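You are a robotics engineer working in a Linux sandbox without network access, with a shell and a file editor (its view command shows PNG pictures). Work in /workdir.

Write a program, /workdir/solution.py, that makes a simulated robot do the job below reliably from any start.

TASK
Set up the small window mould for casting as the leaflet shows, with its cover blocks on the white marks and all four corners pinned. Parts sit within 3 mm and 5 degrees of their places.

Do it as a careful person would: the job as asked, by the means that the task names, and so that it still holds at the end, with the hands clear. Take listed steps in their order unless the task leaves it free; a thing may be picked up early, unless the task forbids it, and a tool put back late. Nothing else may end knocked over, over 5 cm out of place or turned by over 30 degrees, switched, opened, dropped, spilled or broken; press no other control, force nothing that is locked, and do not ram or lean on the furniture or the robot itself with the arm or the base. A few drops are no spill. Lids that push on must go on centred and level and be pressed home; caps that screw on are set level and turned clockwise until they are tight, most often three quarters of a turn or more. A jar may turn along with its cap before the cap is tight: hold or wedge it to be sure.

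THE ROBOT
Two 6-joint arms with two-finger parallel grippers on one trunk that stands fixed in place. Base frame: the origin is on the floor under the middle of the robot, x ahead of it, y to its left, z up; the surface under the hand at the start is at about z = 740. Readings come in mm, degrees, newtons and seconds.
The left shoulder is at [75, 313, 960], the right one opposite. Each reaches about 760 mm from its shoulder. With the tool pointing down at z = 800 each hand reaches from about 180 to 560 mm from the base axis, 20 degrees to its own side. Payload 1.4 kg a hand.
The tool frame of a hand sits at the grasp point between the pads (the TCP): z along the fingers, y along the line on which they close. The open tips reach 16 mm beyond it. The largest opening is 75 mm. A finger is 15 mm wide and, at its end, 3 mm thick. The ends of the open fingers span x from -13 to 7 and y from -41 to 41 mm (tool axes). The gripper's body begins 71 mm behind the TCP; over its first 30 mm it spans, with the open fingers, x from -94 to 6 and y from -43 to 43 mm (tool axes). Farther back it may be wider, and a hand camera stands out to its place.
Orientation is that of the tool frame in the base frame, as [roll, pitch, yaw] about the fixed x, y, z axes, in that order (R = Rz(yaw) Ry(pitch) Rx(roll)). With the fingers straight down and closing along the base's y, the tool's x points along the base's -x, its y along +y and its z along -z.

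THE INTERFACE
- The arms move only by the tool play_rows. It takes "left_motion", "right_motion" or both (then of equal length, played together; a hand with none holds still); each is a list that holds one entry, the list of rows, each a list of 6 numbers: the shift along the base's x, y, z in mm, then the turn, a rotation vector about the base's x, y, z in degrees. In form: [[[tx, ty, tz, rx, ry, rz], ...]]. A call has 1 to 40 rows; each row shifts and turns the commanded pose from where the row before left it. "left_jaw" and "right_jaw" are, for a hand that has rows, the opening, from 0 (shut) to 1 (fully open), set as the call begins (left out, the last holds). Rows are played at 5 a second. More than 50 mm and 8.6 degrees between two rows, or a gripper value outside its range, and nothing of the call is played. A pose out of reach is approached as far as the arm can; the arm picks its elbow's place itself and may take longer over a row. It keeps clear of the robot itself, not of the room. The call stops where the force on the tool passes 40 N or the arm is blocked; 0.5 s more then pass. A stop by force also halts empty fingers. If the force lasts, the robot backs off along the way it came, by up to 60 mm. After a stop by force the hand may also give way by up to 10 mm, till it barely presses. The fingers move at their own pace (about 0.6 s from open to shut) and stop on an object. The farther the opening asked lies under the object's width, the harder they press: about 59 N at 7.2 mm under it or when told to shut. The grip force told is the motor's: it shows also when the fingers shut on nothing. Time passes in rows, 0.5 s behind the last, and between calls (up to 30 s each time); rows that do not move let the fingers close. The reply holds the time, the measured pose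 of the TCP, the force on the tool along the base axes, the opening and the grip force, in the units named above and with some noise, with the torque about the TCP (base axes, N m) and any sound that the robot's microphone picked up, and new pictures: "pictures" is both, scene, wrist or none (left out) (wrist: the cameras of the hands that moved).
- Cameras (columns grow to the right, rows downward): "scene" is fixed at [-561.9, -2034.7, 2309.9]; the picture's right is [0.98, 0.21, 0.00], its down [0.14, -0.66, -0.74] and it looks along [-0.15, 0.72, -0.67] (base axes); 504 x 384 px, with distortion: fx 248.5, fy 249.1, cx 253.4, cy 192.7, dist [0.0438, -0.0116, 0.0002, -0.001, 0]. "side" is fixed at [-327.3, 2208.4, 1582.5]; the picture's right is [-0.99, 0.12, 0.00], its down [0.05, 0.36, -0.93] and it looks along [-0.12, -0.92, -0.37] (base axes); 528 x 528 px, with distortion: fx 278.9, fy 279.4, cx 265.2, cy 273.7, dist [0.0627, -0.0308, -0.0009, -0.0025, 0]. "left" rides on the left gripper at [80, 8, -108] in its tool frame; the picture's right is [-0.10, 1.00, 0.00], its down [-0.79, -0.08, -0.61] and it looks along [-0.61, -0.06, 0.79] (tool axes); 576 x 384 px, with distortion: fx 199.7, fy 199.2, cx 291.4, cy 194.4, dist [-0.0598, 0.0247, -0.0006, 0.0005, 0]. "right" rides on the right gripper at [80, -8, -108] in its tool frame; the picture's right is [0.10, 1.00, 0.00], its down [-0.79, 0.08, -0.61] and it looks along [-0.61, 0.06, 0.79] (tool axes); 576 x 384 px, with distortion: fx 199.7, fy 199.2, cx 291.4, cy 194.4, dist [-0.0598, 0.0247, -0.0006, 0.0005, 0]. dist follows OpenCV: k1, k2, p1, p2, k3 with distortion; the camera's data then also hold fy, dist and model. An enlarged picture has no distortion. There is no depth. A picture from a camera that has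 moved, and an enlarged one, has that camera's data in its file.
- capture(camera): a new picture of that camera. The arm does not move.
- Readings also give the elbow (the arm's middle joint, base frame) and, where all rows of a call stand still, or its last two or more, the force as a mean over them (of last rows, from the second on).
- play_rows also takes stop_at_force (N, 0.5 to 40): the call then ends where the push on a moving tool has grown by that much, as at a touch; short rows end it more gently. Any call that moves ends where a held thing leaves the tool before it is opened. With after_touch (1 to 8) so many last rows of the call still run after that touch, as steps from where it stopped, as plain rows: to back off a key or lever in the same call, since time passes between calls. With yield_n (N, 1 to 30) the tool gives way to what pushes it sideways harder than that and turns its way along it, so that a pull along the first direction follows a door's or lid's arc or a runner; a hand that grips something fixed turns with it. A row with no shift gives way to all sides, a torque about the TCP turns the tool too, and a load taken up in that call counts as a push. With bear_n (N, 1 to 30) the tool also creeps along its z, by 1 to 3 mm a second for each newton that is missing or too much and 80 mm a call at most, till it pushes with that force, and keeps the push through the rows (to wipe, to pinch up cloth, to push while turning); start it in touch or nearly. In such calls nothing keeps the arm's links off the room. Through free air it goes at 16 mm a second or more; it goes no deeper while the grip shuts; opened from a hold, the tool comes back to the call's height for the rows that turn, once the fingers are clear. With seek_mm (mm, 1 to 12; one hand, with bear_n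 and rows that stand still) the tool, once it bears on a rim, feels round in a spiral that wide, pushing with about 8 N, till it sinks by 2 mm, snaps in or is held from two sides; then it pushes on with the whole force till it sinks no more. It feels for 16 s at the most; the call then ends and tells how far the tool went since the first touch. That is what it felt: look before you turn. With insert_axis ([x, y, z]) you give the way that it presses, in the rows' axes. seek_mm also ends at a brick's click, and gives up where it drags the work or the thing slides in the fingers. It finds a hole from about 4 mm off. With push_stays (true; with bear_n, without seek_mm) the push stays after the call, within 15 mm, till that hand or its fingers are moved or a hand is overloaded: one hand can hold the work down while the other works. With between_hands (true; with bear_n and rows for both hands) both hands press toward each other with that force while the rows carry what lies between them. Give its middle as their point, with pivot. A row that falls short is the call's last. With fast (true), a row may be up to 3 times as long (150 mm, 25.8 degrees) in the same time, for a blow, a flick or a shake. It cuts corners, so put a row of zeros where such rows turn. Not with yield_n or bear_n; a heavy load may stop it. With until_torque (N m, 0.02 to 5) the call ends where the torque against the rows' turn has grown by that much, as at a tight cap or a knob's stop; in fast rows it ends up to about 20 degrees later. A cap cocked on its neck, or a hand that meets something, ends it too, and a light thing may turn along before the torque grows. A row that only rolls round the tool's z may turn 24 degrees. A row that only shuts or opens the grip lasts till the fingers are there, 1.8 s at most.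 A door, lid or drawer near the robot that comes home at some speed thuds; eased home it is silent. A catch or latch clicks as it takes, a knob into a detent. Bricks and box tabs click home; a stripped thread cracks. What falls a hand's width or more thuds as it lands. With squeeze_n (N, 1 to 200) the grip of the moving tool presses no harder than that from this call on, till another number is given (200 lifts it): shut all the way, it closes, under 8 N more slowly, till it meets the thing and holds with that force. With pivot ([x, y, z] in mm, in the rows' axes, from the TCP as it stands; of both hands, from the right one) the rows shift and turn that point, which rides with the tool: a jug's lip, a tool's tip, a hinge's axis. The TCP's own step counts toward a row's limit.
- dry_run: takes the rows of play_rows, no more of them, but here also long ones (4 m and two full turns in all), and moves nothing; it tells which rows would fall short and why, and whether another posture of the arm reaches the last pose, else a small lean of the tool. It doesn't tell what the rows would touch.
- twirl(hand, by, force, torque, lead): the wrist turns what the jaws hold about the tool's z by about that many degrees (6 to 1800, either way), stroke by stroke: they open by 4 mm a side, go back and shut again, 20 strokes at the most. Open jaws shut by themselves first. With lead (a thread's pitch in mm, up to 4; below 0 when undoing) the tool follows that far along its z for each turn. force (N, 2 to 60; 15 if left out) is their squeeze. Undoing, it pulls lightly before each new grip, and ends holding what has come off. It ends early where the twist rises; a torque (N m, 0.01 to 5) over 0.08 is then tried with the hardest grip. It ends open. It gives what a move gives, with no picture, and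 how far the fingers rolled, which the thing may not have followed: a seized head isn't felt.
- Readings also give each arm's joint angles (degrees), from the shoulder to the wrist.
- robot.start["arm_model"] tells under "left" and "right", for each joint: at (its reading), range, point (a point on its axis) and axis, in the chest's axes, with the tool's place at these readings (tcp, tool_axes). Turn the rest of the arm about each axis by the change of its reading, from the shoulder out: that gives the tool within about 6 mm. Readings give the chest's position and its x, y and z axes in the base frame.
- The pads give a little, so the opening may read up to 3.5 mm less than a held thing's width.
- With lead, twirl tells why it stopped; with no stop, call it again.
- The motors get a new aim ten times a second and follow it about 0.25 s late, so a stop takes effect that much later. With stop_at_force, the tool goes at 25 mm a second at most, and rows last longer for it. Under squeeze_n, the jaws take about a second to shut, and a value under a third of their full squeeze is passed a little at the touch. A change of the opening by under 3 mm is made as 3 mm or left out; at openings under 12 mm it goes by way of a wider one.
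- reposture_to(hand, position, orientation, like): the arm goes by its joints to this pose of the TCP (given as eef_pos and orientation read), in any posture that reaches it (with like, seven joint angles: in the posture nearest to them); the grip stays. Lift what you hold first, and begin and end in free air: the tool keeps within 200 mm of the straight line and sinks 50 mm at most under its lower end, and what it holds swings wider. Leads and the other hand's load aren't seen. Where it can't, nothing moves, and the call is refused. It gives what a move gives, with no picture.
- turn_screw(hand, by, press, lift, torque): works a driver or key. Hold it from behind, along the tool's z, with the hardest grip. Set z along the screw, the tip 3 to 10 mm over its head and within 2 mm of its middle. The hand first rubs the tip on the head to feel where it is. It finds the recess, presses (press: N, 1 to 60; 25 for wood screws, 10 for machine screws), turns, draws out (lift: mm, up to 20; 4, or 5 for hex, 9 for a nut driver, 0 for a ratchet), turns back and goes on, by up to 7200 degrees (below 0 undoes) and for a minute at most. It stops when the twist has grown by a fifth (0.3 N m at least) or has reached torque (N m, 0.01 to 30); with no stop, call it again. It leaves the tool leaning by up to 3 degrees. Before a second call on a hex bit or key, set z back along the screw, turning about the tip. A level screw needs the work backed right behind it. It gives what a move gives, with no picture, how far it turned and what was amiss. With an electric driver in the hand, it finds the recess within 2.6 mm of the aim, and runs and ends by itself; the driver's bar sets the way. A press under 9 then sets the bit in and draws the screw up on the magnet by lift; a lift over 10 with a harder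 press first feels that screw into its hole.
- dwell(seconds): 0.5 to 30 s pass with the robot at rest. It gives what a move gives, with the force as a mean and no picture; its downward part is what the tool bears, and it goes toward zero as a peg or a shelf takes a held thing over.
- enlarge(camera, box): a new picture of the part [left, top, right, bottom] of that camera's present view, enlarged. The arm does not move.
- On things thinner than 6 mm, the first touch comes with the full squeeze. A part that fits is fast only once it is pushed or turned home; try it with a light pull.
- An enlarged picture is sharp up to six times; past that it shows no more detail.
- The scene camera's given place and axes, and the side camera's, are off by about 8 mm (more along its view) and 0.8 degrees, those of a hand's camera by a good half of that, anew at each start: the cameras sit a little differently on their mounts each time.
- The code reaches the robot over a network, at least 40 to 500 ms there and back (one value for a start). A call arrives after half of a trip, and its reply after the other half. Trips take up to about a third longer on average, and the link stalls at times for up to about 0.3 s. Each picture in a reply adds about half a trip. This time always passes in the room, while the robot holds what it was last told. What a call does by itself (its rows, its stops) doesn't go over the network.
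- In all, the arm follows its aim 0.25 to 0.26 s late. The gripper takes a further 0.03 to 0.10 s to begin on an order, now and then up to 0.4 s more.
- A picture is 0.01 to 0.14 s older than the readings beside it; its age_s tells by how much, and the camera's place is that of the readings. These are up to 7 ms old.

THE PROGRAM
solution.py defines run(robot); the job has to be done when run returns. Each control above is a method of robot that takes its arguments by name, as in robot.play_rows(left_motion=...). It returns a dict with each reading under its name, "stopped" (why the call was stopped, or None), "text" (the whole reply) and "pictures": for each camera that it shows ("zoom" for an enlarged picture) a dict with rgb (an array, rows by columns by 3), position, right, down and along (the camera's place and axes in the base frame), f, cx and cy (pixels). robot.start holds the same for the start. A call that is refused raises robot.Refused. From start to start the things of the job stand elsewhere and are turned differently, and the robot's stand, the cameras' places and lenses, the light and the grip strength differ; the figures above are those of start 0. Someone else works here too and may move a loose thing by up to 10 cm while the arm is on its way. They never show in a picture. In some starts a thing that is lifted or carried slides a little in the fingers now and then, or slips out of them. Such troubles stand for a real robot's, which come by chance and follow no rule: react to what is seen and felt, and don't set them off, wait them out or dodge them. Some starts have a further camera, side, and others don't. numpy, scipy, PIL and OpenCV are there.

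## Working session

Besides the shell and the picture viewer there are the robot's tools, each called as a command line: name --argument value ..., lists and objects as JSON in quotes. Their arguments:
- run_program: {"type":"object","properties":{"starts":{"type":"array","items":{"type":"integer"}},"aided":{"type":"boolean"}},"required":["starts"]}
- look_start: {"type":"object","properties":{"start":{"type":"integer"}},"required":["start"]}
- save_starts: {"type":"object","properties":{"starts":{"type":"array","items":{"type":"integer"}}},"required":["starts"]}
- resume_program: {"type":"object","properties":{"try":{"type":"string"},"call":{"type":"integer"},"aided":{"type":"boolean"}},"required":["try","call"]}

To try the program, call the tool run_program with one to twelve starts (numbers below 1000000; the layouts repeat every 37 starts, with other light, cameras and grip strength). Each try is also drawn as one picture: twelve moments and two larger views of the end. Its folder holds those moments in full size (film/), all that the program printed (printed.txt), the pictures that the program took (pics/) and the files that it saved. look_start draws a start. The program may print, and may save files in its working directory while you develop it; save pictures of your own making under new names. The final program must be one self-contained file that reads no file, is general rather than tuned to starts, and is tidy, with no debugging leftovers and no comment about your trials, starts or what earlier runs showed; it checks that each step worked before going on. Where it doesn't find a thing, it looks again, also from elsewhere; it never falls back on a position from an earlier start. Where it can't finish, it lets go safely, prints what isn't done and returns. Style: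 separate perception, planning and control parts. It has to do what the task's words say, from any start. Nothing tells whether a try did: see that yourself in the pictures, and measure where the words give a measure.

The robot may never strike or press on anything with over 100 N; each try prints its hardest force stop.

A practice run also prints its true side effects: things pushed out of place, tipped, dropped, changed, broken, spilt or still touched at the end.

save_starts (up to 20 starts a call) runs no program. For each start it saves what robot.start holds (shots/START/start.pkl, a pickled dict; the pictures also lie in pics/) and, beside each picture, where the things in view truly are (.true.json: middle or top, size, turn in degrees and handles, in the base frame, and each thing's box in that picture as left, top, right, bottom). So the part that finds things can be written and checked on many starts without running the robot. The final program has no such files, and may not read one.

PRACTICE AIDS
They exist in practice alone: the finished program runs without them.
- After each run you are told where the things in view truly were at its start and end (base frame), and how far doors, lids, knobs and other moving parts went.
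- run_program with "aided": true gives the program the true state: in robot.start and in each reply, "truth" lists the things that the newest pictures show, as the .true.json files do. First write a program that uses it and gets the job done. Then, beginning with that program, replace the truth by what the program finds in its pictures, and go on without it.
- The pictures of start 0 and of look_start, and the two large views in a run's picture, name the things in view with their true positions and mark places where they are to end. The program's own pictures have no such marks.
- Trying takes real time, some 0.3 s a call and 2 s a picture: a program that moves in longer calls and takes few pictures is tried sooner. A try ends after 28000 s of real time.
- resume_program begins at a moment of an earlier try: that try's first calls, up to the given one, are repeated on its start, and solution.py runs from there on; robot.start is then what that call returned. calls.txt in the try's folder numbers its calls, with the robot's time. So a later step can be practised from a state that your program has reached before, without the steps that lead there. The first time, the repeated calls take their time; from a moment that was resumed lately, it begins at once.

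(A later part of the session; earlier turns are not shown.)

```bash
cd /workdir; wc -l src/*.py dev/hooks.py; cat src/a_geometry.py src/b_shape.py src/c_parts.py
```

```text
   100 src/a_geometry.py
   111 src/b_shape.py
   149 src/c_parts.py
   158 src/d_arm.py
   178 src/e_edges.py
   205 src/f_shots.py
   153 src/g_chart.py
   135 src/h_room.py
   169 src/i_plan.py
   154 src/j_control.py
   193 src/k_scout.py
   191 src/l_job.py
   106 dev/hooks.py
  2002 total
"""Sets up the small window mould: cover blocks, rods, grille bars, core frame, walls, pins.

Parts: geometry and part models, perception, the arm's model, control, planning, the job.
Units are mm and degrees; poses are 4x4 matrices.
"""
import collections
import functools
import itertools

import cv2
import numpy as np
from scipy import ndimage
from scipy.sparse.csgraph import dijkstra
from scipy.spatial import ConvexHull
from scipy.spatial.transform import Rotation

inv = np.linalg.inv
norm = np.linalg.norm


# ============================================================================ geometry

def rot(axis, deg):
    c, s = np.cos(np.radians(deg)), np.sin(np.radians(deg))
    if axis == 'x':
        return np.array([[1, 0, 0], [0, c, -s], [0, s, c]])
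    if axis == 'y':
        return np.array([[c, 0, s], [0, 1, 0], [-s, 0, c]])
    return np.array([[c, -s, 0], [s, c, 0], [0, 0, 1]])


def frame(R=None, p=(0, 0, 0)):
    T = np.eye(4)
    if R is not None:
        T[:3, :3] = R
    T[:3, 3] = p
    return T


def shift(x=0.0, y=0.0, z=0.0):
    return frame(p=(x, y, z))


def flat(x, y, z, yaw=0.0):
    return frame(rot('z', yaw), (x, y, z))


def rotvec(R):
    return np.degrees(Rotation.from_matrix(R).as_rotvec())


def twist(v):
    """The pose of a shift and a rotation vector."""
    return frame(cv2.Rodrigues(np.radians(np.asarray(v[3:6], float)))[0], v[:3])


def untwist(T):
    return np.concatenate([T[..., :3, 3], rotvec(T[..., :3, :3])], -1)


def step(A, B):
    """Shift and turn, along and about the base axes, that lead from pose A to pose B."""
    return np.r_[B[:3, 3] - A[:3, 3], rotvec(B[:3, :3] @ A[:3, :3].T)]


def stepped(A, v):
    return frame(twist(v)[:3, :3] @ A[:3, :3], A[:3, 3] + v[:3])


def way(start, *ends, pace=2.5):
    """Poses that lead from start through the ends in straight steps of `pace` mm at most."""
    poses = []
    for end in ends:
        v = step(start, end)
        count = int(max(norm(v[:3]), 4 * norm(v[3:])) / pace) + 1
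        poses += [stepped(start, v * (i + 1) / count) for i in range(count)]
        start = end
    return np.array(poses)


def carry(T, points):
    return np.asarray(points, float) @ T[:3, :3].T + T[:3, 3]


def yaw_of(T):
    return np.degrees(np.arctan2(T[1, 0], T[0, 0]))


def lean_of(T):
    return np.degrees(np.arccos(np.clip(T[2, 2], -1, 1)))


def wrap(deg, period=360.0):
    return (deg + period / 2) % period - period / 2


def unit(v):
    return v / np.maximum(norm(v, axis=-1, keepdims=True), 1e-9)


# ============================================================================ part models

def box(x0, x1, y0, y1, z0, z1):
    return np.array(list(itertools.product((x0, x1), (y0, y1), (z0, z1))), float)


def ring(x, y, z, radius, sides=24):
    a = np.arange(sides) * 2 * np.pi / sides
    return np.c_[x + radius * np.cos(a), y + radius * np.sin(a), np.full(sides, float(z))]


def lathe(x, y, profile):
    """An upright round body from (z, radius) pairs."""
    return np.vstack([ring(x, y, z, radius) for z, radius in profile])


def prism(profile, x0, x1):
    """A (y, z) profile drawn out along x."""
    return np.array([(x, y, z) for x in (x0, x1) for y, z in profile], float)


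class Shape:
    """A rigid thing: convex solids, outlines drawn on them and upright bores, with points along all edges.

    A bore is (index of its solid, x, y, lower z, upper z, radius).
    """

    def __init__(self, solids, outlines=(), bores=(), spacing=1.0):
        self.bores = bores
        outlines = list(outlines) + [ring(x, y, z, radius) for _, x, y, *ends, radius in bores for z in ends]
        self.corners = np.vstack(list(solids) + list(outlines))
        self.solids, self.planes, self.balls = list(solids), [], []
        edges, first = [], 0
        for corners in solids:
            edges += self._add_solid(corners, first)
            first += len(corners)
        for line in outlines:
            for i in range(len(line)):
                edges.append((first + i, first + (i + 1) % len(line), np.zeros(3), np.zeros(3), False))
            first += len(line)
        self._sample(edges, spacing)

    def _add_solid(self, corners, first):
        hull = ConvexHull(corners)
        self.planes.append(hull.equations[np.unique(hull.equations.round(4), axis=0, return_index=True)[1]])
        middle = (corners.min(0) + corners.max(0)) / 2
        self.balls.append((middle, norm(corners - middle, axis=1).max()))
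        edges = []
        for f, (triangle, neighbours) in enumerate(zip(hull.simplices, hull.neighbors)):
            for k, g in enumerate(neighbours):
                n1, n2 = hull.equations[f, :3], hull.equations[g, :3]
                if f < g and n1 @ n2 < 0.9995:
                    i, j = np.delete(triangle, k)
                    edges.append((first + i, first + j, n1, n2, n1 @ n2 > 0.93))
        return edges

    def _sample(self, edges, spacing):
        rows = []
        for i, j, n1, n2, smooth in edges:
            length = norm(self.corners[j] - self.corners[i])
            count = max(1, int(round(length / spacing)))
            rows += [(i, j, (k + 0.5) / count, length / count, smooth, *n1, *n2) for k in range(count)]
        rows = np.array(rows, float)
        a, b = self.corners[rows[:, 0].astype(int)], self.corners[rows[:, 1].astype(int)]
        points, tangents = a + rows[:, 2:3] * (b - a), unit(b - a)
        drawn = norm(rows[:, 5:8], axis=1) < 0.5
        keep = drawn | self._is_crease(points, tangents, rows[:, 5:8], rows[:, 4] > 0)
        self.ends, self.fraction = rows[keep, :2].astype(int), rows[keep, 2]
        self.points, self.tangents, self.drawn = points[keep], tangents[keep], drawn[keep]
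        self.length, self.smooth = rows[keep, 3], rows[keep, 4] > 0
        self.face1, self.face2 = rows[keep, 5:8], rows[keep, 8:11]
        self.lot = np.arange(keep.sum()) * 0.6180339887 % 1
        size = np.ptp(self.corners, axis=0)
        self.lengthwise = (np.abs(self.tangents[:, 0]) > 0.99) & (size[0] > 4 * size[1:].max())

    def _is_crease(self, points, tangents, normals, smooth):
        """False where an edge of one solid lies buried, or flush with the face of another."""
        across = np.cross(tangents, normals)
        filled = sum(self.contains(points + 0.15 * (np.cos(a) * normals + np.sin(a) * across)).astype(int)
                     for a in (np.arange(24) + 0.5) * np.pi / 12)
        return np.where(smooth, filled <= 12, (filled != 12) & (filled < 23))

    def contains(self, points, margin=0.0):
        return self.distance(points) < margin

    def distance(self, points):
        """About how far the points lie outside."""
        return np.min([(points @ planes[:, :3].T + planes[:, 3]).max(1) for planes in self.planes], axis=0)

    def hides(self, eye, points, margin=-0.05):
        """Which points this shape, grown by the margin, hides from the eye (all in its frame)."""
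        rays = points - eye
        reach = norm(rays, axis=1)
        hidden = np.zeros(len(points), bool)
        for solid, (planes, (middle, radius)) in enumerate(zip(self.planes, self.balls)):
            along = np.clip(rays @ (middle - eye) / reach ** 2, 0, 1)
            near = ~hidden & (norm(eye + along[:, None] * rays - middle, axis=1) < radius + 2 * max(margin, 0))
            for _, x, y, *ends, bore in (b for b in self.bores if b[0] == solid):
                cuts = [eye[:2] + rays[:, :2] * (z - eye[2]) / np.minimum(rays[:, 2:], -1e-6) for z in ends]
                near &= np.maximum(*(norm(cut - (x, y), axis=1) for cut in cuts)) > bore - margin
            if not near.any():
                continue
            start = planes[:, :3] @ eye + planes[:, 3] - margin
            slope = rays[near] @ planes[:, :3].T
            cut = -start / np.where(np.abs(slope) < 1e-9, 1e-9, slope)
            enter = np.where(slope <= -1e-9, cut, 0).max(1)
            leave = np.where(slope > -1e-9, cut, 1).min(1)
            hidden[near] = np.maximum(enter, 0) < np.minimum(leave, 1 - 0.3 / reach[near])
        return hidden



def mirrored(solids, axes='xy'):
    flips = itertools.product(*[(1, -1) if axis in axes else (1,) for axis in 'xyz'])
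    return [solid * flip for flip in flips for solid in solids]


def turns(axis, count):
    return [frame(rot(axis, 360 * i / count)) for i in range(count)]


Grasp = collections.namedtuple('Grasp', 'tool width askew cost')
Grasp.__doc__ = """The tool's pose in a thing's frame and the thing's width there. Jaws that are askew may turn the thing."""
JAW_PLAY = 9.0


def pinches(point, across, down, width, depths, cost=0.0, leans=np.arange(-54, 55, 6), skews=(0,), length=0.0):
    """Grasps that close along `across` on a point, which lies `depth` from the TCP towards the fingertips.

    A shallower hold costs more, and so does one that is askew on a face of this length.
    """
    upright = np.c_[np.cross(across, down), across, down]
    return [Grasp(frame(upright @ rot('z', skew) @ rot('y', lean), point) @ shift(0.5, 0, -depth),
                  round(rot('z', -abs(skew))[0] @ (width, length, 0)), skew != 0, cost + depth / 10 + abs(skew) / 15)
            for lean, depth, skew in itertools.product(leans, depths, skews)]


class Kind:
    """What is known beforehand about one kind of thing.

    rests are its poses on a level surface at z = 0, the usual one first, and stored is its pose in its holder.
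    goals are its places in the mould; from `entry` above them it first meets the mould, and `press` N seat it.
    colour is (hue, hue's half width, least and most saturation) against the bench's wood, see Shot.tint.
    """

    def __init__(self, name, shape, hull=None, kg=0.0, centre=(0, 0, 0), symmetries=(np.eye(4),), rests=(np.eye(4),),
                 stored=(), grasps=(), goals=(), entry=0.0, press=0.0, squeeze=200, colour=None, painted=None):
        self.name, self.shape, self.kg, self.centre, self.colour = name, shape, kg, np.array(centre, float), colour
        self.boxes = np.array([(solid.min(0), solid.max(0)) for solid in hull or shape.solids])
        self.symmetries, self.rests, self.stored = np.array(symmetries), list(rests), list(stored)
        self.painted = painted or shape
        self.middle = (self.painted.corners.min(0) + self.painted.corners.max(0)) / 2
        self.grasps, self.goals, self.entry, self.press, self.squeeze = list(grasps), list(goals), entry, press, squeeze
        self.radius = norm(shape.corners - self.centre, axis=1).max()
        self.small = self.radius < 50
        self.axes = np.eye(3) if len(symmetries) < 24 else np.eye(3)[[np.ptp(shape.corners, axis=0).argmax()]]
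        self.outline = shape.points[np.unique((shape.points / max(self.radius / 12, 4)).round(), axis=0, return_index=True)[1]]


class Thing:
    """A thing in the room; `goal` is the place in the mould that it has been put in for good."""

    def __init__(self, kind, pose):
        self.kind, self.pose, self.goal = kind, pose, None

    @property
    def centre(self):
        return carry(self.pose, self.kind.centre)

    @property
    def features(self):
        """Groups of points that tell best where the thing is: all of a small one, else its two ends."""
        points = self.kind.outline
        ends = [points] if self.kind.small else [points[side * points[:, 0] > points[:, 0].max() - 32] for side in (1, -1)]
        return [carry(self.pose, group) for group in ends]

    def misfit(self, pose):
        """By how many mm and degrees the thing is off a pose."""
        kind = self.kind
        cosines = ((kind.axes @ (pose @ kind.symmetries)[:, :3, :3].transpose(0, 2, 1)) * (kind.axes @ self.pose[:3, :3].T)).sum(2)
        return norm(self.centre - carry(pose, kind.centre)), np.degrees(np.arccos(min(cosines.min(1).max(), 1)))


def mould_kind():
    """The pallet with its core. Its frame, on the plate's top with x away from the robot, is the world frame."""
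    plate, ends = box(-149.8, 149.8, -184.8, 184.8, -4.6, 0), mirrored([box(-72.5, 72.5, 107.1, 110, 0, 31.9)], 'y')
    notches = (-66, -22, 22, 66)
    lefts = [[(-110, 19.3), (-110, 31.9)]] + [[(y + 6.5, 19.3), (y + 6.5, 28.9), (y + 8.5, 31.9)] for y in notches]
    rights = [[(y - 6.5, 19.3), (y - 6.5, 28.9), (y - 8.5, 31.9)] for y in notches] + [[(110, 19.3), (110, 31.9)]]
    sides = [box(69.5, 72.5, -110, 110, 0, 19.3)] + [prism(a + b, 69.5, 72.5) for a, b in zip(lefts, rights)]
    post = np.vstack([box(59, 69, 96.5, 106.5, 0, 36), box(59, 65, 96.5, 102.5, 44, 44)[::2]])
    studs = mirrored([post, lathe(127.5, 110, [(0, 3.5), (11, 3.5), (16, 1.4)])])
    marks = [(x, y, 0.1) + np.array([(1, 1, 0), (1, -1, 0), (-1, -1, 0), (-1, 1, 0)]) * (16.1, 13.1, 0) for x, y in MARKS]
    return Kind('mould', Shape([plate] + ends + mirrored(sides, 'x') + studs, marks, spacing=1.5),
                hull=[plate] + ends + mirrored([box(69.5, 72.5, -110, 110, 0, 31.9)], 'x') + studs)


def round_bar(length, radius):
    return Shape([lathe(0, 0, [(-length / 2, radius), (length / 2, radius)])[:, [2, 0, 1]]])


X, Y, Z = np.eye(3)
TABLE = -5.0
MARKS = np.array([(92.5, 100), (92.5, -100), (-92.5, -100), (-92.5, 100)])
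MOULD = mould_kind()
FAR_LEANS = (24, 34, 40, 45, 50)

BLOCK = Kind(
    'cover block', Shape(mirrored([prism([(14, 0), (0, 0), (13, 17), (7, 17), (0, 8.9)], -10, 10)], 'y')),
    hull=[box(-10, 10, -14, 14, 0, 17)], kg=0.02, centre=(0, 0, 8), symmetries=turns('z', 2),
    grasps=[grasp for z in (8, 11) for y, across, width in ((0, X, 20), (8, X, 20), (-8, X, 20), (0, Y, 27))
            for grasp in pinches((0, y, z), across, -Z, width, (11.5, 13.5), abs(y) / 10)]
    + [grasp for across, width, length in ((X, 20, 28), (Y, 27, 20))
       for grasp in pinches((0, 0, 11), across, -Z, width, (12.5,), 1, FAR_LEANS, (-24, -12, 12, 24), length)],
    goals=[flat(x, y, 0, 90) for x, y in MARKS], squeeze=20, colour=(139, 28, 0.035, 0.2))
ROD = Kind(
    'ribbed rod', round_bar(270, 3), kg=0.06, symmetries=[a @ b for a in turns('z', 2) for b in turns('x', 24)],
    rests=[shift(z=3)], stored=[shift(z=19)], grasps=pinches((0, 0, 0), Y, -Z, 6, (9, 12, 14)),
    goals=[flat(x, 0, 13.5, 90) for x in (92.5, -92.5)], entry=6.5, colour=(-25, 16, 0.08, 0.5))
BAR = Kind(
    'grille bar', round_bar(200, 6), kg=0.178, symmetries=ROD.symmetries,
    rests=[shift(z=6)], stored=[shift(z=22)], grasps=pinches((0, 0, 0), Y, -Z, 12, (8, 12)),
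    goals=[flat(0, y, 25.4) for y in (66, 22, -22, -66)], entry=12.5, colour=(130, 22, 0.055, 0.3))
FRAME = Kind(
    'core frame', Shape(mirrored([box(-110, 110, 69.5, 72.5, 0, 18)], 'y') + mirrored([box(107, 110, -72.5, 72.5, 0, 18)], 'x')
                        + [box(-7.5, 7.5, -72.5, 72.5, 11, 18)]),
    kg=0.43, centre=(0, 0, 10.5), symmetries=turns('z', 2),
    grasps=[grasp for y in (0, 22, -22, 44, -44) for grasp in pinches((0, y, 14.5), X, -Z, 15, (5, 9, 12), abs(y) / 20)],
    goals=[flat(0, 0, 31.9, 90)], entry=12.5, press=2, colour=(-86, 15, 0.11, 9))
LONG_WALL = Kind(
    'long wall', Shape([box(-176, 176, 0, 3, 0, 50), box(-176, 176, 0, 25, 0, 3)] + mirrored([box(151.3, 176, 0, 27, 47, 50)], 'x'),
                       bores=[(1, 110, 15, 0, 3, 4.4), (1, -110, 15, 0, 3, 4.4), (2, 164, 15, 47, 50, 4.7), (3, -164, 15, 47, 50, 4.7)]),
    kg=0.6, centre=(0, 5.7, 19),
    grasps=[grasp for across in (Y, -Y) for grasp in pinches((0, 1.5, 41), across, -Z, 3, (2, 8, 12))],
    goals=[flat(112.5, 0, 0, -90), flat(-112.5, 0, 0, 90)], entry=16, press=2, colour=(125, 15, 0.16, 9))
SHORT_WALL = Kind(
    'short wall', Shape([box(-139.5, 139.5, 0, 26, 50, 53), box(-112, 112, 0, 3, 0, 50), box(-111, 111, 0, 26, 0, 3)],
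                        bores=[(0, 127.5, 14, 50, 53, 4.6), (0, -127.5, 14, 50, 53, 4.6)]),
    kg=0.5, centre=(0, 7.8, 28),
    grasps=[grasp for across in (Y, -Y) for grasp in pinches((0, 13, 51.5), across, -Z, 26, (2, 6, 10))],
    goals=[flat(0, 150, 0, 0), flat(0, -150, 0, 180)], entry=50, press=2, colour=(-161, 18, 0.08, 9))
PIN = Kind(
    'corner pin', Shape([lathe(0, 0, [(29.5, 9), (46, 9)]), lathe(0, 0, [(0, 1.45), (8, 4), (29.5, 4)])]),
    kg=0.03, centre=(0, 0, 33), symmetries=turns('z', 24), rests=[frame(rot('y', 90), (-33, 0, 9))], stored=[shift(z=4.5)],
    grasps=pinches((0, 0, 39.5), Y, -Z, 18, (12, 14.7), leans=np.outer((1, -1), (8, 24, 36, 40, 44, 48, 52, 56, 62, 70, 80, 90, 100, 110, 118, 124, 130, 135, 140)).ravel())
    + [grasp for across in (Y, -Y)
       for grasp in pinches((0, 0, 38), across, X, 18, (14,), 1, (0, 12) + FAR_LEANS, (-32, -16, 16, 32), 16.5)],
    goals=[flat(x, y, 23.5) for x in (127.5, -127.5) for y in (164, -164)], entry=29.5, press=7, squeeze=40,
    colour=(0, 11, 0.16, 9), painted=Shape([lathe(0, 0, [(29.5, 9), (46, 9)])]))
STEPS = (BLOCK, ROD, BAR, FRAME, LONG_WALL, SHORT_WALL, PIN)

RACK = Kind('bar rest', Shape(mirrored([box(62, 78, -110, 110, 0, 16)], 'x')),
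            hull=mirrored([box(62, 78, -110, 110, 0, 23)], 'x') + [box(-62, 62, -84, 84, 0, 6)],
            centre=(0, 0, 8), symmetries=turns('z', 2), colour=(-56, 15, 0.06, 0.45))
PIN_BLOCK = Kind('pin block', Shape([box(-42, 42, -42, 42, 0, 34)]), centre=(0, 0, 17), symmetries=turns('z', 4),
                 colour=(-60, 18, 0.06, 0.5))
TRUNK = Kind('trunk', Shape([box(-160, 160, -435, 435, 797, 858)], spacing=3),
             hull=[box(-160, 160, -435, 435, 797, 858), box(-70, 20, -50, 50, 858, 1500)]
             + mirrored([box(22, 98, 262, 338, 858, 915), box(10, 110, 250, 350, 915, 1000)], 'y'))
BENCH_BACK = Kind('back of the bench', Shape([box(388, 700, -175, 700, TABLE, 270), box(335, 700, -620, -280, TABLE, 46)], spacing=50))
```

```bash
cd /workdir; cat src/d_arm.py src/e_edges.py src/f_shots.py
```

```text
# ============================================================================ the arm's model

LINKS = (((60, -300, 960), 2), ((20, 0, 0), 1), ((0, 0, 264), 1), ((-60, 0, 245), 1), ((0, 0, 74), 0), ((0, 0, 0), 1))
FLANGE = frame(rot('x', -90), (44, 166.3, 0))
LIMITS = np.array([(-145, 170), (-85, 115), (25, 172), (-86, 86), (4, 176), (-116, 116)], float)
LINK_MASSES = ((1, 1.47, (0, 0, 132)), (2, 1.0, (-55, 0, 122)), (3, 0.47, (-20, 0, 55)), (4, 0.4, (0, 0, 0)),
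               (5, 0.9, (4, 76, 0)))
MIRROR = np.outer([1, -1, 1, 1], [1, -1, 1, 1])
SIDES = ('left', 'right')
PARKED = np.array([-55, 5, 105, 70, 90, 0.0])


def link_frames(q):
    """The frames of the right arm's six links for joint angles q (any leading dimensions)."""
    cos, sin = np.cos(np.radians(q)), np.sin(np.radians(q))
    T, frames = np.eye(4), []
    for j, (place, axis) in enumerate(LINKS):
        A = np.tile(frame(p=place), q.shape[:-1] + (1, 1))
        a, b = (axis + 1) % 3, (axis + 2) % 3
        A[..., a, a], A[..., b, b], A[..., b, a], A[..., a, b] = cos[..., j], cos[..., j], sin[..., j], -sin[..., j]
        T = T @ A
        frames.append(T)
    return frames


def sided(side, T):
    """The left arm is the mirror image of the right one."""
    return T * MIRROR if side == 'left' else T


def forward(side, q):
    return sided(side, link_frames(q)[-1] @ FLANGE)


def backward(side, T):
    """Joint angles, elbow up, for tool poses; NaN where the arm is too short."""
    T = sided(side, T)
    wrist = T[..., :3, 3] - 44 * T[..., :3, 0] - 166.3 * T[..., :3, 2] - LINKS[0][0]
    q1 = np.arctan2(wrist[..., 1], wrist[..., 0])
    (xx, xy, xz), (zx, zy, zz) = ((np.cos(q1) * v[..., 0] + np.sin(q1) * v[..., 1],
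                                   np.cos(q1) * v[..., 1] - np.sin(q1) * v[..., 0], v[..., 2])
                                  for v in (T[..., 0], T[..., 2]))
    q5 = np.arccos(np.clip(zy, -1, 1))
    pitch = np.arctan2(zx, zz) % (2 * np.pi)
    q6 = np.arctan2(np.sin(q5) * xy - np.cos(q5) * (np.sin(pitch) * xx + np.cos(pitch) * xz),
                    np.cos(pitch) * xx - np.sin(pitch) * xz)
    out = np.hypot(wrist[..., 0], wrist[..., 1]) - 20 - 74 * np.sin(pitch)
    up = wrist[..., 2] - 74 * np.cos(pitch)
    upper, fore = 264, np.hypot(60, 245)
    bend = (out ** 2 + up ** 2 - upper ** 2 - fore ** 2) / (2 * upper * fore)
    bend = np.where(np.abs(bend) < 1, np.arccos(np.clip(bend, -1, 1)), np.nan)
    q2 = np.arctan2(out, up) - np.arctan2(fore * np.sin(bend), upper + fore * np.cos(bend))
    q3 = bend + np.arctan2(60, 245)
    return np.degrees(np.stack([q1, q2, q3, pitch - q2 - q3, q5, q6], -1))


def slack(q):
    """How many degrees the joints are from their nearest limit; very negative if out of reach."""
    return np.nan_to_num(np.minimum(q - LIMITS[:, 0], LIMITS[:, 1] - q), nan=-99).min(-1)


def gravity_torques(q, masses):
    """N m on each joint from masses given as (link, kg, place on that link)."""
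    frames = link_frames(q)
    torques = np.zeros(q.shape)
    for link, mass, place in masses:
        centre = frames[link][..., :3, :] @ np.r_[place, 1.0]
        for j in range(1, link + 1):
            arm, axis = centre - frames[j][..., :3, 3], frames[j][..., :3, LINKS[j][1]]
            torques[..., j] += 0.00981 * mass * (axis[..., 1] * arm[..., 0] - axis[..., 0] * arm[..., 1])
    return torques


class ArmModel:
    """Where an arm's tool and camera truly are in the mould's frame, learnt from pictures of the mould.

    The unknowns: the shoulder's place, each joint's zero, flex under torque and gain, the camera's seat.
    """

    MEAN = np.r_[0, 0, -2.5, 0, -0.85, 0, 0, 0.8, 0, 0, 0, 0, 0, 0.03, 0.03, 0.38, 0.5, 0.3, -0.1, 0.1, 0, 0, -0.1, 0, np.zeros(6)]
    SPREAD = np.r_[30, 30, 5, 0.4, 0.5, 5, 0.3, 0.6, 1.0, 2.8, 2.2, 4.5, 0.01, 0.06, 0.1, 0.3, 0.5, 0.5,
                   0.15, 0.35, 0.25, 0.35, 0.3, 0.12, 3.5, 3.5, 5.5, 0.35, 0.4, 0.45]
    PLAY = np.array([0.08, 0.05, 0.05, 0.1, 0.15, 0.15])
    MID_ANGLES, MID_TORQUES = np.array([0, 40, 80, 50, 90, 0]), np.array([0, 9, 6, 0.3, 0, 0])

    def __init__(self, side, camera_seat):
        self.side, self.nominal_seat = side, camera_seat
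        self.shoulder = sided(side, frame(p=LINKS[0][0]))
        self.robot_place = np.eye(4)
        self.x, self.cov = self.MEAN.copy(), np.diag(self.SPREAD ** 2)
        self.sightings = []

    def _stand(self, x):
        return self.robot_place @ self.shoulder @ twist(x[:6]) @ inv(self.shoulder)

    def _bend(self, q, x, load):
        torques = gravity_torques(q, LINK_MASSES) + load - self.MID_TORQUES
        return x[6:12] + x[12:18] * torques + x[18:24] * (q - self.MID_ANGLES) / 50

    @property
    def stand(self):
        """The robot's base frame in the mould's frame."""
        return self._stand(self.x)

    @property
    def seat(self):
        """The camera's pose in the tool's frame."""
        return self.nominal_seat @ twist(self.x[24:])

    def anchor(self):
        """A point in the middle of the workspace, where the readings err the least: as read, and in the world."""
        read = sided(self.side, frame(np.diag([-1.0, 1, -1]), (440, -300, 880)))
        return read[:3, 3], self.tool(backward(self.side, read))[:3, 3]

    def tool(self, q, load=0.0, x=None):
        x = self.x if x is None else x
        return self._stand(x) @ forward(self.side, q + self._bend(q, x, load))

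    def camera(self, q, load=0.0, x=None):
        x = self.x if x is None else x
        return self.tool(q, load, x) @ self.nominal_seat @ twist(x[24:])

    def joints(self, T, load=0.0):
        """The joint readings at which the tool truly has pose T."""
        true = backward(self.side, inv(self.stand) @ T)
        return true - self._bend(true - self._bend(true, self.x, load), self.x, load)

    def _slopes(self, q, load):
        back = inv(self.camera(q, load))
        return np.stack([untwist(back @ self.camera(q, load, self.x + 0.01 * d)) / 0.01 for d in np.eye(len(self.x))], -1)

    def _play(self, q):
        back = inv(self.camera(q))
        J = untwist(back @ self.camera(q + np.diag(self.PLAY)))
        return J.T @ J + np.diag([0.2, 0.2, 0.2, 0.04, 0.04, 0.04]) ** 2

    def camera_spread(self, q):
        """Covariance of the camera's pose, as a twist in its own frame."""
        J = self._slopes(q, 0.0)
        return J @ self.cov @ J.T + self._play(q)

    def learn(self, q, load, camera, cov):
        """Takes in a camera pose that was measured against the mould."""
        root = inv(np.linalg.cholesky(cov + self._play(q)))
        self.sightings.append((q, load + np.zeros(6), camera, root))
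        self.refit()

    def refit(self):
        qs, loads, cameras, roots = (np.array(column) for column in zip(*self.sightings))
        for _ in range(4 if len(qs) < 6 else 2):
            miss = (roots @ untwist(inv(self.camera(qs, loads)) @ cameras)[..., None])[..., 0]
            weight = np.ones(len(qs)) if len(qs) < 6 else 1 / np.sqrt(1 + np.minimum((miss ** 2).sum(1), 400) / 20)
            J = (weight[:, None, None] * (roots @ self._slopes(qs, loads))).reshape(-1, len(self.x))
            self.cov = inv(J.T @ J + np.diag(self.SPREAD ** -2))
            pull = (self.MEAN - self.x) / self.SPREAD ** 2
            self.x = self.x + self.cov @ (J.T @ (weight[:, None] * miss).ravel() + pull)


# ============================================================================ perception: pictures and edges

def camera_pose(picture):
    U, _, V = np.linalg.svd(np.c_[picture['right'], picture['down'], picture['along']])
    return frame(U @ V, picture['position'])


class View:
    """One picture with its lens. Poses of things are given in the camera's frame."""

    def __init__(self, picture):
        self.stated = camera_pose(picture)
        self.rgb = np.ascontiguousarray(picture['rgb'])
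        self.image = self.rgb.astype(np.float32)
        self.height, self.width = self.rgb.shape[:2]
        self.focal = np.array([picture['f'], picture.get('fy') or picture['f']], float)
        self.centre = np.array([picture['cx'], picture['cy']], float)
        dist = picture.get('dist')
        self.dist = np.zeros(5) if dist is None else np.asarray(dist, float)

    def project(self, points):
        z = np.maximum(points[..., 2], 1e-3)
        x, y = np.clip(points[..., 0] / z, -3, 3), np.clip(points[..., 1] / z, -3, 3)
        k1, k2, p1, p2, k3 = self.dist
        r2 = x * x + y * y
        s = 1 + r2 * (k1 + r2 * (k2 + r2 * k3))
        u = x * s + 2 * p1 * x * y + p2 * (r2 + 2 * x * x)
        v = y * s + p1 * (r2 + 2 * y * y) + 2 * p2 * x * y
        return np.stack([u, v], -1) * self.focal + self.centre

    def rays(self, pixels):
        raw = (np.asarray(pixels, float).reshape(-1, 1, 2) - self.centre) / self.focal
        xy = cv2.undistortPointsIter(raw, np.eye(3), self.dist, None, None, (3, 30, 1e-8))[:, 0]
        return unit(np.c_[xy, np.ones(len(xy))])

    def shows(self, points, border=3):
        u = self.project(points)
        return ((points[..., 2] > 15) & (u[..., 0] > border) & (u[..., 0] < self.width - 1 - border)
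                & (u[..., 1] > border) & (u[..., 1] < self.height - 1 - border))

    def colours(self, pixels):
        pixels = np.asarray(pixels, np.float32)
        grid = pixels.reshape(-1, pixels.shape[-2], 2) if pixels.ndim > 2 else pixels[None]
        found = cv2.remap(self.image, grid[..., 0], grid[..., 1], cv2.INTER_LINEAR, borderMode=cv2.BORDER_REPLICATE)
        return found.reshape(pixels.shape[:-1] + (3,))


class Sight:
    """A shape as one view should show it.

    pose(x) is the shape's pose in the camera's frame for the unknowns x; blockers are
    (shape, pose in the camera's frame, margin) of whatever may hide it.
    """

    def __init__(self, view, shape, pose, blockers=(), only=None, gap=3.0):
        self.view, self.shape, self.pose, self.blockers, self.only, self.gap = view, shape, pose, blockers, only, gap

    def choose(self, x):
        """Picks the edge points that are in sight, a few pixels apart."""
        shape, view, T = self.shape, self.view, self.pose(x)
        eye = inv(T)[:3, 3]
        to_eye = eye - shape.points
        front1, front2 = (to_eye * shape.face1).sum(1) > 0, (to_eye * shape.face2).sum(1) > 0
        keep = shape.drawn | np.where(shape.smooth, front1 != front2, front1 | front2)
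        if self.only is not None:
            keep &= self.only(shape.points)
        index = np.flatnonzero(keep)
        points = carry(T, shape.points[index])
        along = view.project(points + 0.1 * shape.tangents[index] @ T[:3, :3].T) - view.project(points)
        keep = view.shows(points) & (shape.lot[index] < 10 * norm(along, axis=1) * shape.length[index] / self.gap)
        keep[keep] = ~shape.hides(eye, shape.points[index[keep]])
        for other, place, margin in self.blockers:
            back = inv(place)
            keep[keep] = ~other.hides(back[:3, 3], carry(back, points[keep]), margin)
        self.index, self.along = index[keep], unit(along[keep])
        self.normal = self.along[:, ::-1] * (1, -1)
        self.pixels = view.project(points[keep])
        return len(self.index)

    def offsets(self, x):
        """How far the chosen points move across their edges, in pixels, with the unknowns x."""
        moved = self.view.project(carry(self.pose(x), self.shape.points[self.index]))
        return ((moved - self.pixels) * self.normal).sum(1)

    def scan(self, reach):
        """Sharp edges within reach pixels to either side of each point: strength and exact offset."""
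        s = np.arange(-reach - 3, reach + 4, dtype=float)
        line = self.pixels[:, None] + s[None, :, None] * self.normal[:, None]
        profile = sum(self.view.colours(line + k * self.along[:, None]) for k in (-2, -1, 0, 1, 2)) / 5
        slope = norm(profile[:, 2:] - profile[:, :-2], axis=2) / 2
        left, middle, right = slope[:, 1:-3], slope[:, 2:-2], slope[:, 3:-1]
        sharp = middle - 0.7 * np.minimum(slope[:, :-4], slope[:, 4:]) - 0.8
        inside = ((line[:, 3:-3] > 1) & (line[:, 3:-3] < (self.view.width - 2, self.view.height - 2))).all(2)
        peak = (middle > left) & (middle >= right) & (sharp > 0) & inside
        strength = np.where(peak, sharp ** 2 / (sharp ** 2 + 9), 0)
        exact = s[3:-3] + 0.5 * (left - right) / np.minimum(left - 2 * middle + right, -1e-6)
        return strength, np.where(peak, exact, 1e3)


class Fit:
    """The unknowns that lay the shapes' edges on the pictures' edges, under a Gaussian prior.

    support is the share of the edge points that were found. score tells rival poses apart; in it
    the edges along a slender thing count little, since they fit wherever it lies along them.
    """

    EDGE_NOISE = 0.9

    def __init__(self, sights, spread, start=None, search=True, max_reach=40):
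        spread = np.asarray(spread, float)
        self.root = np.diag(spread) if spread.ndim == 1 else np.linalg.cholesky(spread)
        self.sights, self.count, self.support, self.score = sights, 0, 0.0, 0.0
        self.origin = np.zeros(len(self.root)) if start is None else np.asarray(start, float)
        self.z, self.data = np.zeros(len(self.root)), np.zeros((len(self.root),) * 2)
        if search and self._linearise():
            self._search(max_reach)
        for width in (1.6, 1.0, 0.7):
            if self._linearise():
                self._refine(width)
        self.x = self.origin + self.root @ self.z
        self.information = inv(self.root).T @ self.data @ inv(self.root)
        self.cov = self.root @ inv(self.data + np.eye(len(self.z))) @ self.root.T

    def _linearise(self):
        x = self.origin + self.root @ self.z
        self.seen = [sight for sight in self.sights if sight.choose(x)]
        if self.seen:
            self.jacobian = np.vstack([np.stack([sight.offsets(x + 0.01 * column) / 0.01 for column in self.root.T], 1)
                                       for sight in self.seen])
        return bool(self.seen)

    def _scan(self, reach):
        found = [sight.scan(reach) for sight in self.seen]
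        return np.vstack([f[0] for f in found]), np.vstack([f[1] for f in found])

    def _search(self, max_reach):
        """Annealed random search over the prior, on the edge profiles."""
        spread = np.percentile(norm(self.jacobian, axis=1), 85)
        reach = int(np.clip(3 * spread + 2, 4, max_reach))
        strength = self._scan(reach)[0]
        rng = np.random.default_rng(0)
        rows = rng.permutation(len(strength))[:500]
        strength, J = strength[rows], self.jacobian[rows]
        metric = J.T @ J / len(J)
        best, radius = np.zeros((1, len(self.z))), 3 * spread + 1
        blur = max(spread / 3, 0.9)
        while True:
            taps = np.arange(-int(3 * blur), int(3 * blur) + 1)
            near = ndimage.grey_dilation(np.log(strength + 1e-3), structure=-0.5 * (taps[None] / blur) ** 2)
            table = np.pad(np.exp(near), ((0, 0), (1, 1))).astype(np.float32)
            scatter = np.linalg.cholesky(inv(np.eye(len(self.z)) + metric / radius ** 2))
            trials = best[rng.integers(len(best), size=2500)] + rng.normal(size=(2500, len(self.z))) @ scatter.T
            trials = np.vstack([best, trials])
            column = np.clip(np.rint(trials @ J.T).astype(int) + reach + 1, 0, 2 * reach + 2)
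            score = table[np.arange(len(J)), column].mean(1) - 0.002 * (trials ** 2).sum(1)
            best = trials[np.argsort(-score)[:40]]
            if radius < 0.5:
                break
            radius, blur = min(radius / 2, blur), max(blur / 1.7, 0.9)
        self.z = best[0]

    def _refine(self, width):
        strength, exact = self._scan(4)
        J, rows, moved = self.jacobian, np.arange(len(exact)), np.zeros(len(self.z))
        for _ in range(6):
            miss = exact - (J @ moved)[:, None]
            weight = strength * np.exp(-0.5 * (miss / width) ** 2)
            pick = weight.argmax(1)
            weight, miss = weight[rows, pick], np.clip(miss[rows, pick], -9, 9)
            self.data = J.T @ (J * weight[:, None]) / self.EDGE_NOISE ** 2
            pull = J.T @ (weight * miss) / self.EDGE_NOISE ** 2 - self.z - moved
            moved = moved + np.linalg.solve(self.data + np.eye(len(moved)), pull)
        self.z = self.z + moved
        lengthwise = np.concatenate([sight.shape.lengthwise[sight.index] for sight in self.seen])
        self.count, self.support = len(weight), np.mean(weight > 0.3)
        self.score = np.where(lengthwise, 0.1 * np.minimum(weight - 0.3, 0), np.minimum(weight, 0.7) - 0.25).sum()



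# ============================================================================ perception: the mould and single things

def finger_shape(sign):
    inner = [(7, 0, 16), (-8, 0, 16), (-89, 0, -46), (-89, 0, -60), (7, 0, -60)]
    outer = [(7, 3, 16), (-8, 3, 16), (7, 24, -46), (7, 24, -60), (-89, 24, -46), (-89, 24, -60)]
    return Shape([np.array(inner + outer, float) * (1, sign, 1)], spacing=50)


FINGERS = {sign: finger_shape(sign) for sign in (1, -1)}
PALM = Shape([box(-150, 8, -80, 80, -170, -52)], spacing=200)


def adjoint(T):
    """Carries a small twist from the frame T into the frame that T is given in."""
    R = T[:3, :3]
    return np.block([[R, np.radians(np.cross(T[:3, 3], R.T).T)], [np.zeros((3, 3)), R]])


class Shot:
    """The pictures that a hand's camera took from one place, and that place (camera) with its covariance."""

    def __init__(self, pictures, camera, cov, seat, opening):
        self.views, self.camera, self.cov = [View(picture) for picture in pictures], camera, cov
        self.fixed, self.wood, self.hands = False, None, []
        self.add_hand(inv(seat), opening)

    def add_hand(self, tool, opening):
        """Takes note of a hand in the picture; tool is its pose in the camera's frame."""
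        self.hands += [(PALM, tool, 0)] + [(FINGERS[s], tool @ shift(y=s * opening / 2), 1.2) for s in (1, -1)]

    def blockers(self, things, skip=None):
        """(shape, pose in the camera's frame, margin) of the hands and the things."""
        back = inv(self.camera)
        return self.hands + [(t.kind.shape, back @ t.pose, {MOULD: 0, TRUNK: 5}.get(t.kind, 0.7)) for t in things if t is not skip]

    def sights(self, shape, pose, blockers, **options):
        """One Sight of the shape for each picture; pose(x) is in the camera's frame."""
        found = []
        for view in self.views:
            turn = inv(view.stated) @ self.views[0].stated
            found.append(Sight(view, shape, lambda x, turn=turn: turn @ pose(x),
                               [(other, turn @ place, margin) for other, place, margin in blockers], **options))
        return found

    def shows(self, points, things=(), skip=None):
        """Which of the world's points are in the picture and not hidden."""
        local = carry(inv(self.camera), points)
        seen = self.views[0].shows(local)
        for shape, place, margin in self.blockers(things, skip):
            back = inv(place)
            seen[seen] = ~shape.hides(back[:3, 3], carry(back, local[seen]), margin)
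        return seen

    def tones(self):
        """For each pixel the logarithms of red over green, of blue over green and of green."""
        red, green, blue = np.log(cv2.GaussianBlur(self.views[0].image, (0, 0), 0.7) + 4).transpose(2, 0, 1)
        return np.dstack([red - green, blue - green, green])

    def unmasked(self):
        """1 where a pixel is clear of the hand."""
        view = self.views[0]
        pixels = np.mgrid[4:view.height:8, 4:view.width:8][::-1].reshape(2, -1).T
        far, clear = 1000 * view.rays(pixels), np.ones(len(pixels), bool)
        for shape, place, margin in self.blockers(()):
            clear &= ~shape.hides(inv(place)[:3, 3], carry(inv(place), far), margin + 2)
        return cv2.resize(clear.reshape(view.height // 8, -1).astype(np.float32), (view.width, view.height)) ** 4

    def tint(self, colour):
        """How much each pixel has a kind's colour, 0 to 1; without a colour, how much it is like bare wood."""
        red, blue, light = (self.tones - self.wood).astype(np.float32).transpose(2, 0, 1)
        saturation = np.hypot(red, blue)
        if colour is None:
            return np.clip(2.5 - saturation / 0.035, 0, 1) * np.clip(4 + light / 0.2, 0, 1)
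        hue, width, least, most = colour
        tint = np.clip(2 - np.abs(wrap(np.degrees(np.arctan2(blue, red)) - hue)) / width, 0, 1)
        tint *= np.clip(1.3 * (saturation / least - 1), 0, 1) * np.clip(6 - 5 * saturation / most, 0, 1)
        return tint * np.clip(3 + light / 0.25, 0, 1) if least < 0.06 else tint

    def on_level(self, pixels, z):
        rays = self.views[0].rays(pixels) @ self.camera[:3, :3].T
        return self.camera[:3, 3] + rays * ((z - self.camera[2, 3]) / np.minimum(rays[:, 2:], -1e-3))


def white_marks(shot, level):
    """Places on the level of small white patches on a dark ground, the likeliest first."""
    white = cv2.GaussianBlur(shot.views[0].image.min(2), (0, 0), 0.8)
    ground = cv2.medianBlur(white.astype(np.uint8), 41).astype(np.float32)
    count, labels, stats, centres = cv2.connectedComponentsWithStats(((white > 1.45 * ground + 10) & (white > 110)).astype(np.uint8))
    found = []
    for i in (i for i in range(1, count) if stats[i, 4] >= 12):
        p = shot.on_level(centres[i] + np.array([(0, 0), (1, 0), (0, 1)]), level)
        area = stats[i, 4] * norm(np.cross(p[1] - p[0], p[2] - p[0]))
        patch = (labels == i).astype(np.uint8)
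        rim = cv2.dilate(patch, np.ones((13, 13))) > cv2.dilate(patch, np.ones((5, 5)))
        dark = np.percentile(white[rim], 80) / np.percentile(white[patch > 0], 70)
        if 150 < area < 1500 and dark < 0.68 and norm(p[0, :2] - shot.camera[:2, 3]) < 700:
            found.append((min(area, 700) * (1 - dark), p[0, :2]))
    return [place for _, place in sorted(found, key=lambda mark: -mark[0])]


def find_mould(shot):
    """The mould's pose, from pairs of white marks checked by its edges, or None."""
    marks, guesses = white_marks(shot, 0.0)[:5], []
    for (a, b), (i, j) in itertools.product(itertools.combinations(marks, 2), itertools.permutations(range(4), 2)):
        span = MARKS[j] - MARKS[i]
        if i < 2 and abs(norm(b - a) / norm(span) - 1) < 0.13:
            yaw = np.degrees(np.arctan2(*(b - a)[::-1]) - np.arctan2(*span[::-1]))
            pose = flat(*((a + b) / 2 - rot('z', yaw)[:2, :2] @ (MARKS[i] + MARKS[j]) / 2), 0, wrap(yaw, 180))
            places = carry(pose, np.c_[MARKS, np.zeros(4)])[:, :2]
            guesses.append((sum(max(0, 1 - norm(places - mark, axis=1).min() / 35) for mark in marks), pose))
    for _, pose in sorted(guesses, key=lambda guess: -guess[0])[:8]:
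        for spread in ([8, 8, 10, 2.5, 2.5, 3], [3, 3, 4, 1, 1, 1]):
            seen = inv(shot.camera) @ pose
            fit = Fit(shot.sights(MOULD.shape, lambda x: seen @ twist(x), shot.hands, gap=4), spread)
            pose = pose @ twist(fit.x)
        if fit.support > 0.62 and fit.count > 150:
            return pose
    return None


def fix_camera(shot, things, widen=2.0):
    """Measures the camera's place against the mould and the parts that are in it. Tells whether that worked."""
    marks = [t for t in things if t.kind is MOULD or t.goal is not None]
    cov = shot.cov * widen ** 2
    for _ in range(2 if np.sqrt(np.trace(cov[:3, :3])) > 12 else 1):
        back = inv(shot.camera)
        sights = [sight for t in marks for sight in shot.sights(
            t.kind.shape, lambda x, seen=back @ t.pose: inv(twist(x)) @ seen, shot.blockers(things, t), gap=4)]
        fit = Fit(sights, cov)
        if fit.count < 80 or fit.support < 0.45:
            return False
        shot.camera, shot.cov = shot.camera @ twist(fit.x), fit.cov
        cov = np.diag([2, 2, 2, 0.6, 0.6, 0.6]) ** 2
    return True


def nudged(pose, centre, x):
    """The pose, shifted and turned about the centre by a twist along the world's axes."""
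    return shift(*centre) @ twist(x) @ shift(*-centre) @ pose


def is_standing_pin(thing):
    return thing.kind is PIN and lean_of(thing.pose) < 20


def spread_of(sigmas, axes=np.eye(3)):
    """The covariance of a twist along the world's axes, from standard deviations along other axes."""
    root = np.kron(np.eye(2), axes) * (np.array(sigmas) + 0.01)
    return root @ root.T


def doubt(cov):
    """The standard deviation of a place, in the direction in which it is known worst."""
    return np.sqrt(np.linalg.eigvalsh(cov[:3, :3])[-1])


def fit_thing(shots, thing, things, cov):
    """The Fit of a twist about the thing's centre that lays it on the shots' edges."""
    pose, centre = thing.pose, thing.centre
    return Fit([sight for shot in shots for sight in shot.sights(
        thing.kind.shape, lambda x, back=inv(shot.camera): back @ nudged(pose, centre, x), shot.blockers(things, thing),
        gap=2.0 if thing.kind.small else 3.0)], cov)


def best_fit(shots, thing, things, cov, starts):
    """Gives the thing the pose that explains the edges best. Returns the Fit and the start that led there."""
    tried = []
    for thing.pose in starts:
        start = thing.pose
        for share in (1.0, 0.16):
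            fit = fit_thing(shots, thing, things, share * cov)
            thing.pose = nudged(thing.pose, thing.centre, fit.x)
        tried.append((fit, start, thing.pose))
    fit, start, thing.pose = max(tried, key=lambda entry: entry[0].score)
    return fit, start


def rival_poses(thing, slides=(0,), turned=True):
    """Poses that a rough sighting leaves open: slid along the thing's length, or turned where it rests."""
    kind, yaws = thing.kind, (0,)
    if turned and kind.small and not is_standing_pin(thing):
        yaws = range(0, 180 if kind is BLOCK else 360, 30)
    elif turned and len(kind.symmetries) == 1:
        yaws = (0, 180)
    return [nudged(thing.pose @ shift(slide), carry(thing.pose, kind.middle), (0, 0, 0, 0, 0, yaw))
            for slide in (slides if kind.shape.lengthwise.any() else (0,)) for yaw in yaws]


def measure(shot, thing, things, cov, starts=None):
    """Corrects the thing's pose, whose covariance is cov, and the camera's by the edges of one shot.

    What the picture shows of their relative pose is shared out by how uncertain each is.
    Returns the Fit and the thing's new covariance.
    """
    A = adjoint(shift(*-thing.centre) @ shot.camera)
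    both = cov + A @ shot.cov @ A.T
    fit, start = best_fit([shot], thing, things, both, starts or [thing.pose])
    seen, centre, gain = thing.pose, carry(start, thing.kind.centre), cov @ inv(both)
    thing.pose = nudged(start, centre, gain @ np.r_[thing.centre - centre, step(start, seen)[3:]])
    shot.camera = thing.pose @ inv(seen) @ shot.camera
    return fit, cov - gain @ cov + gain @ inv(inv(both) + fit.information) @ gain.T
```

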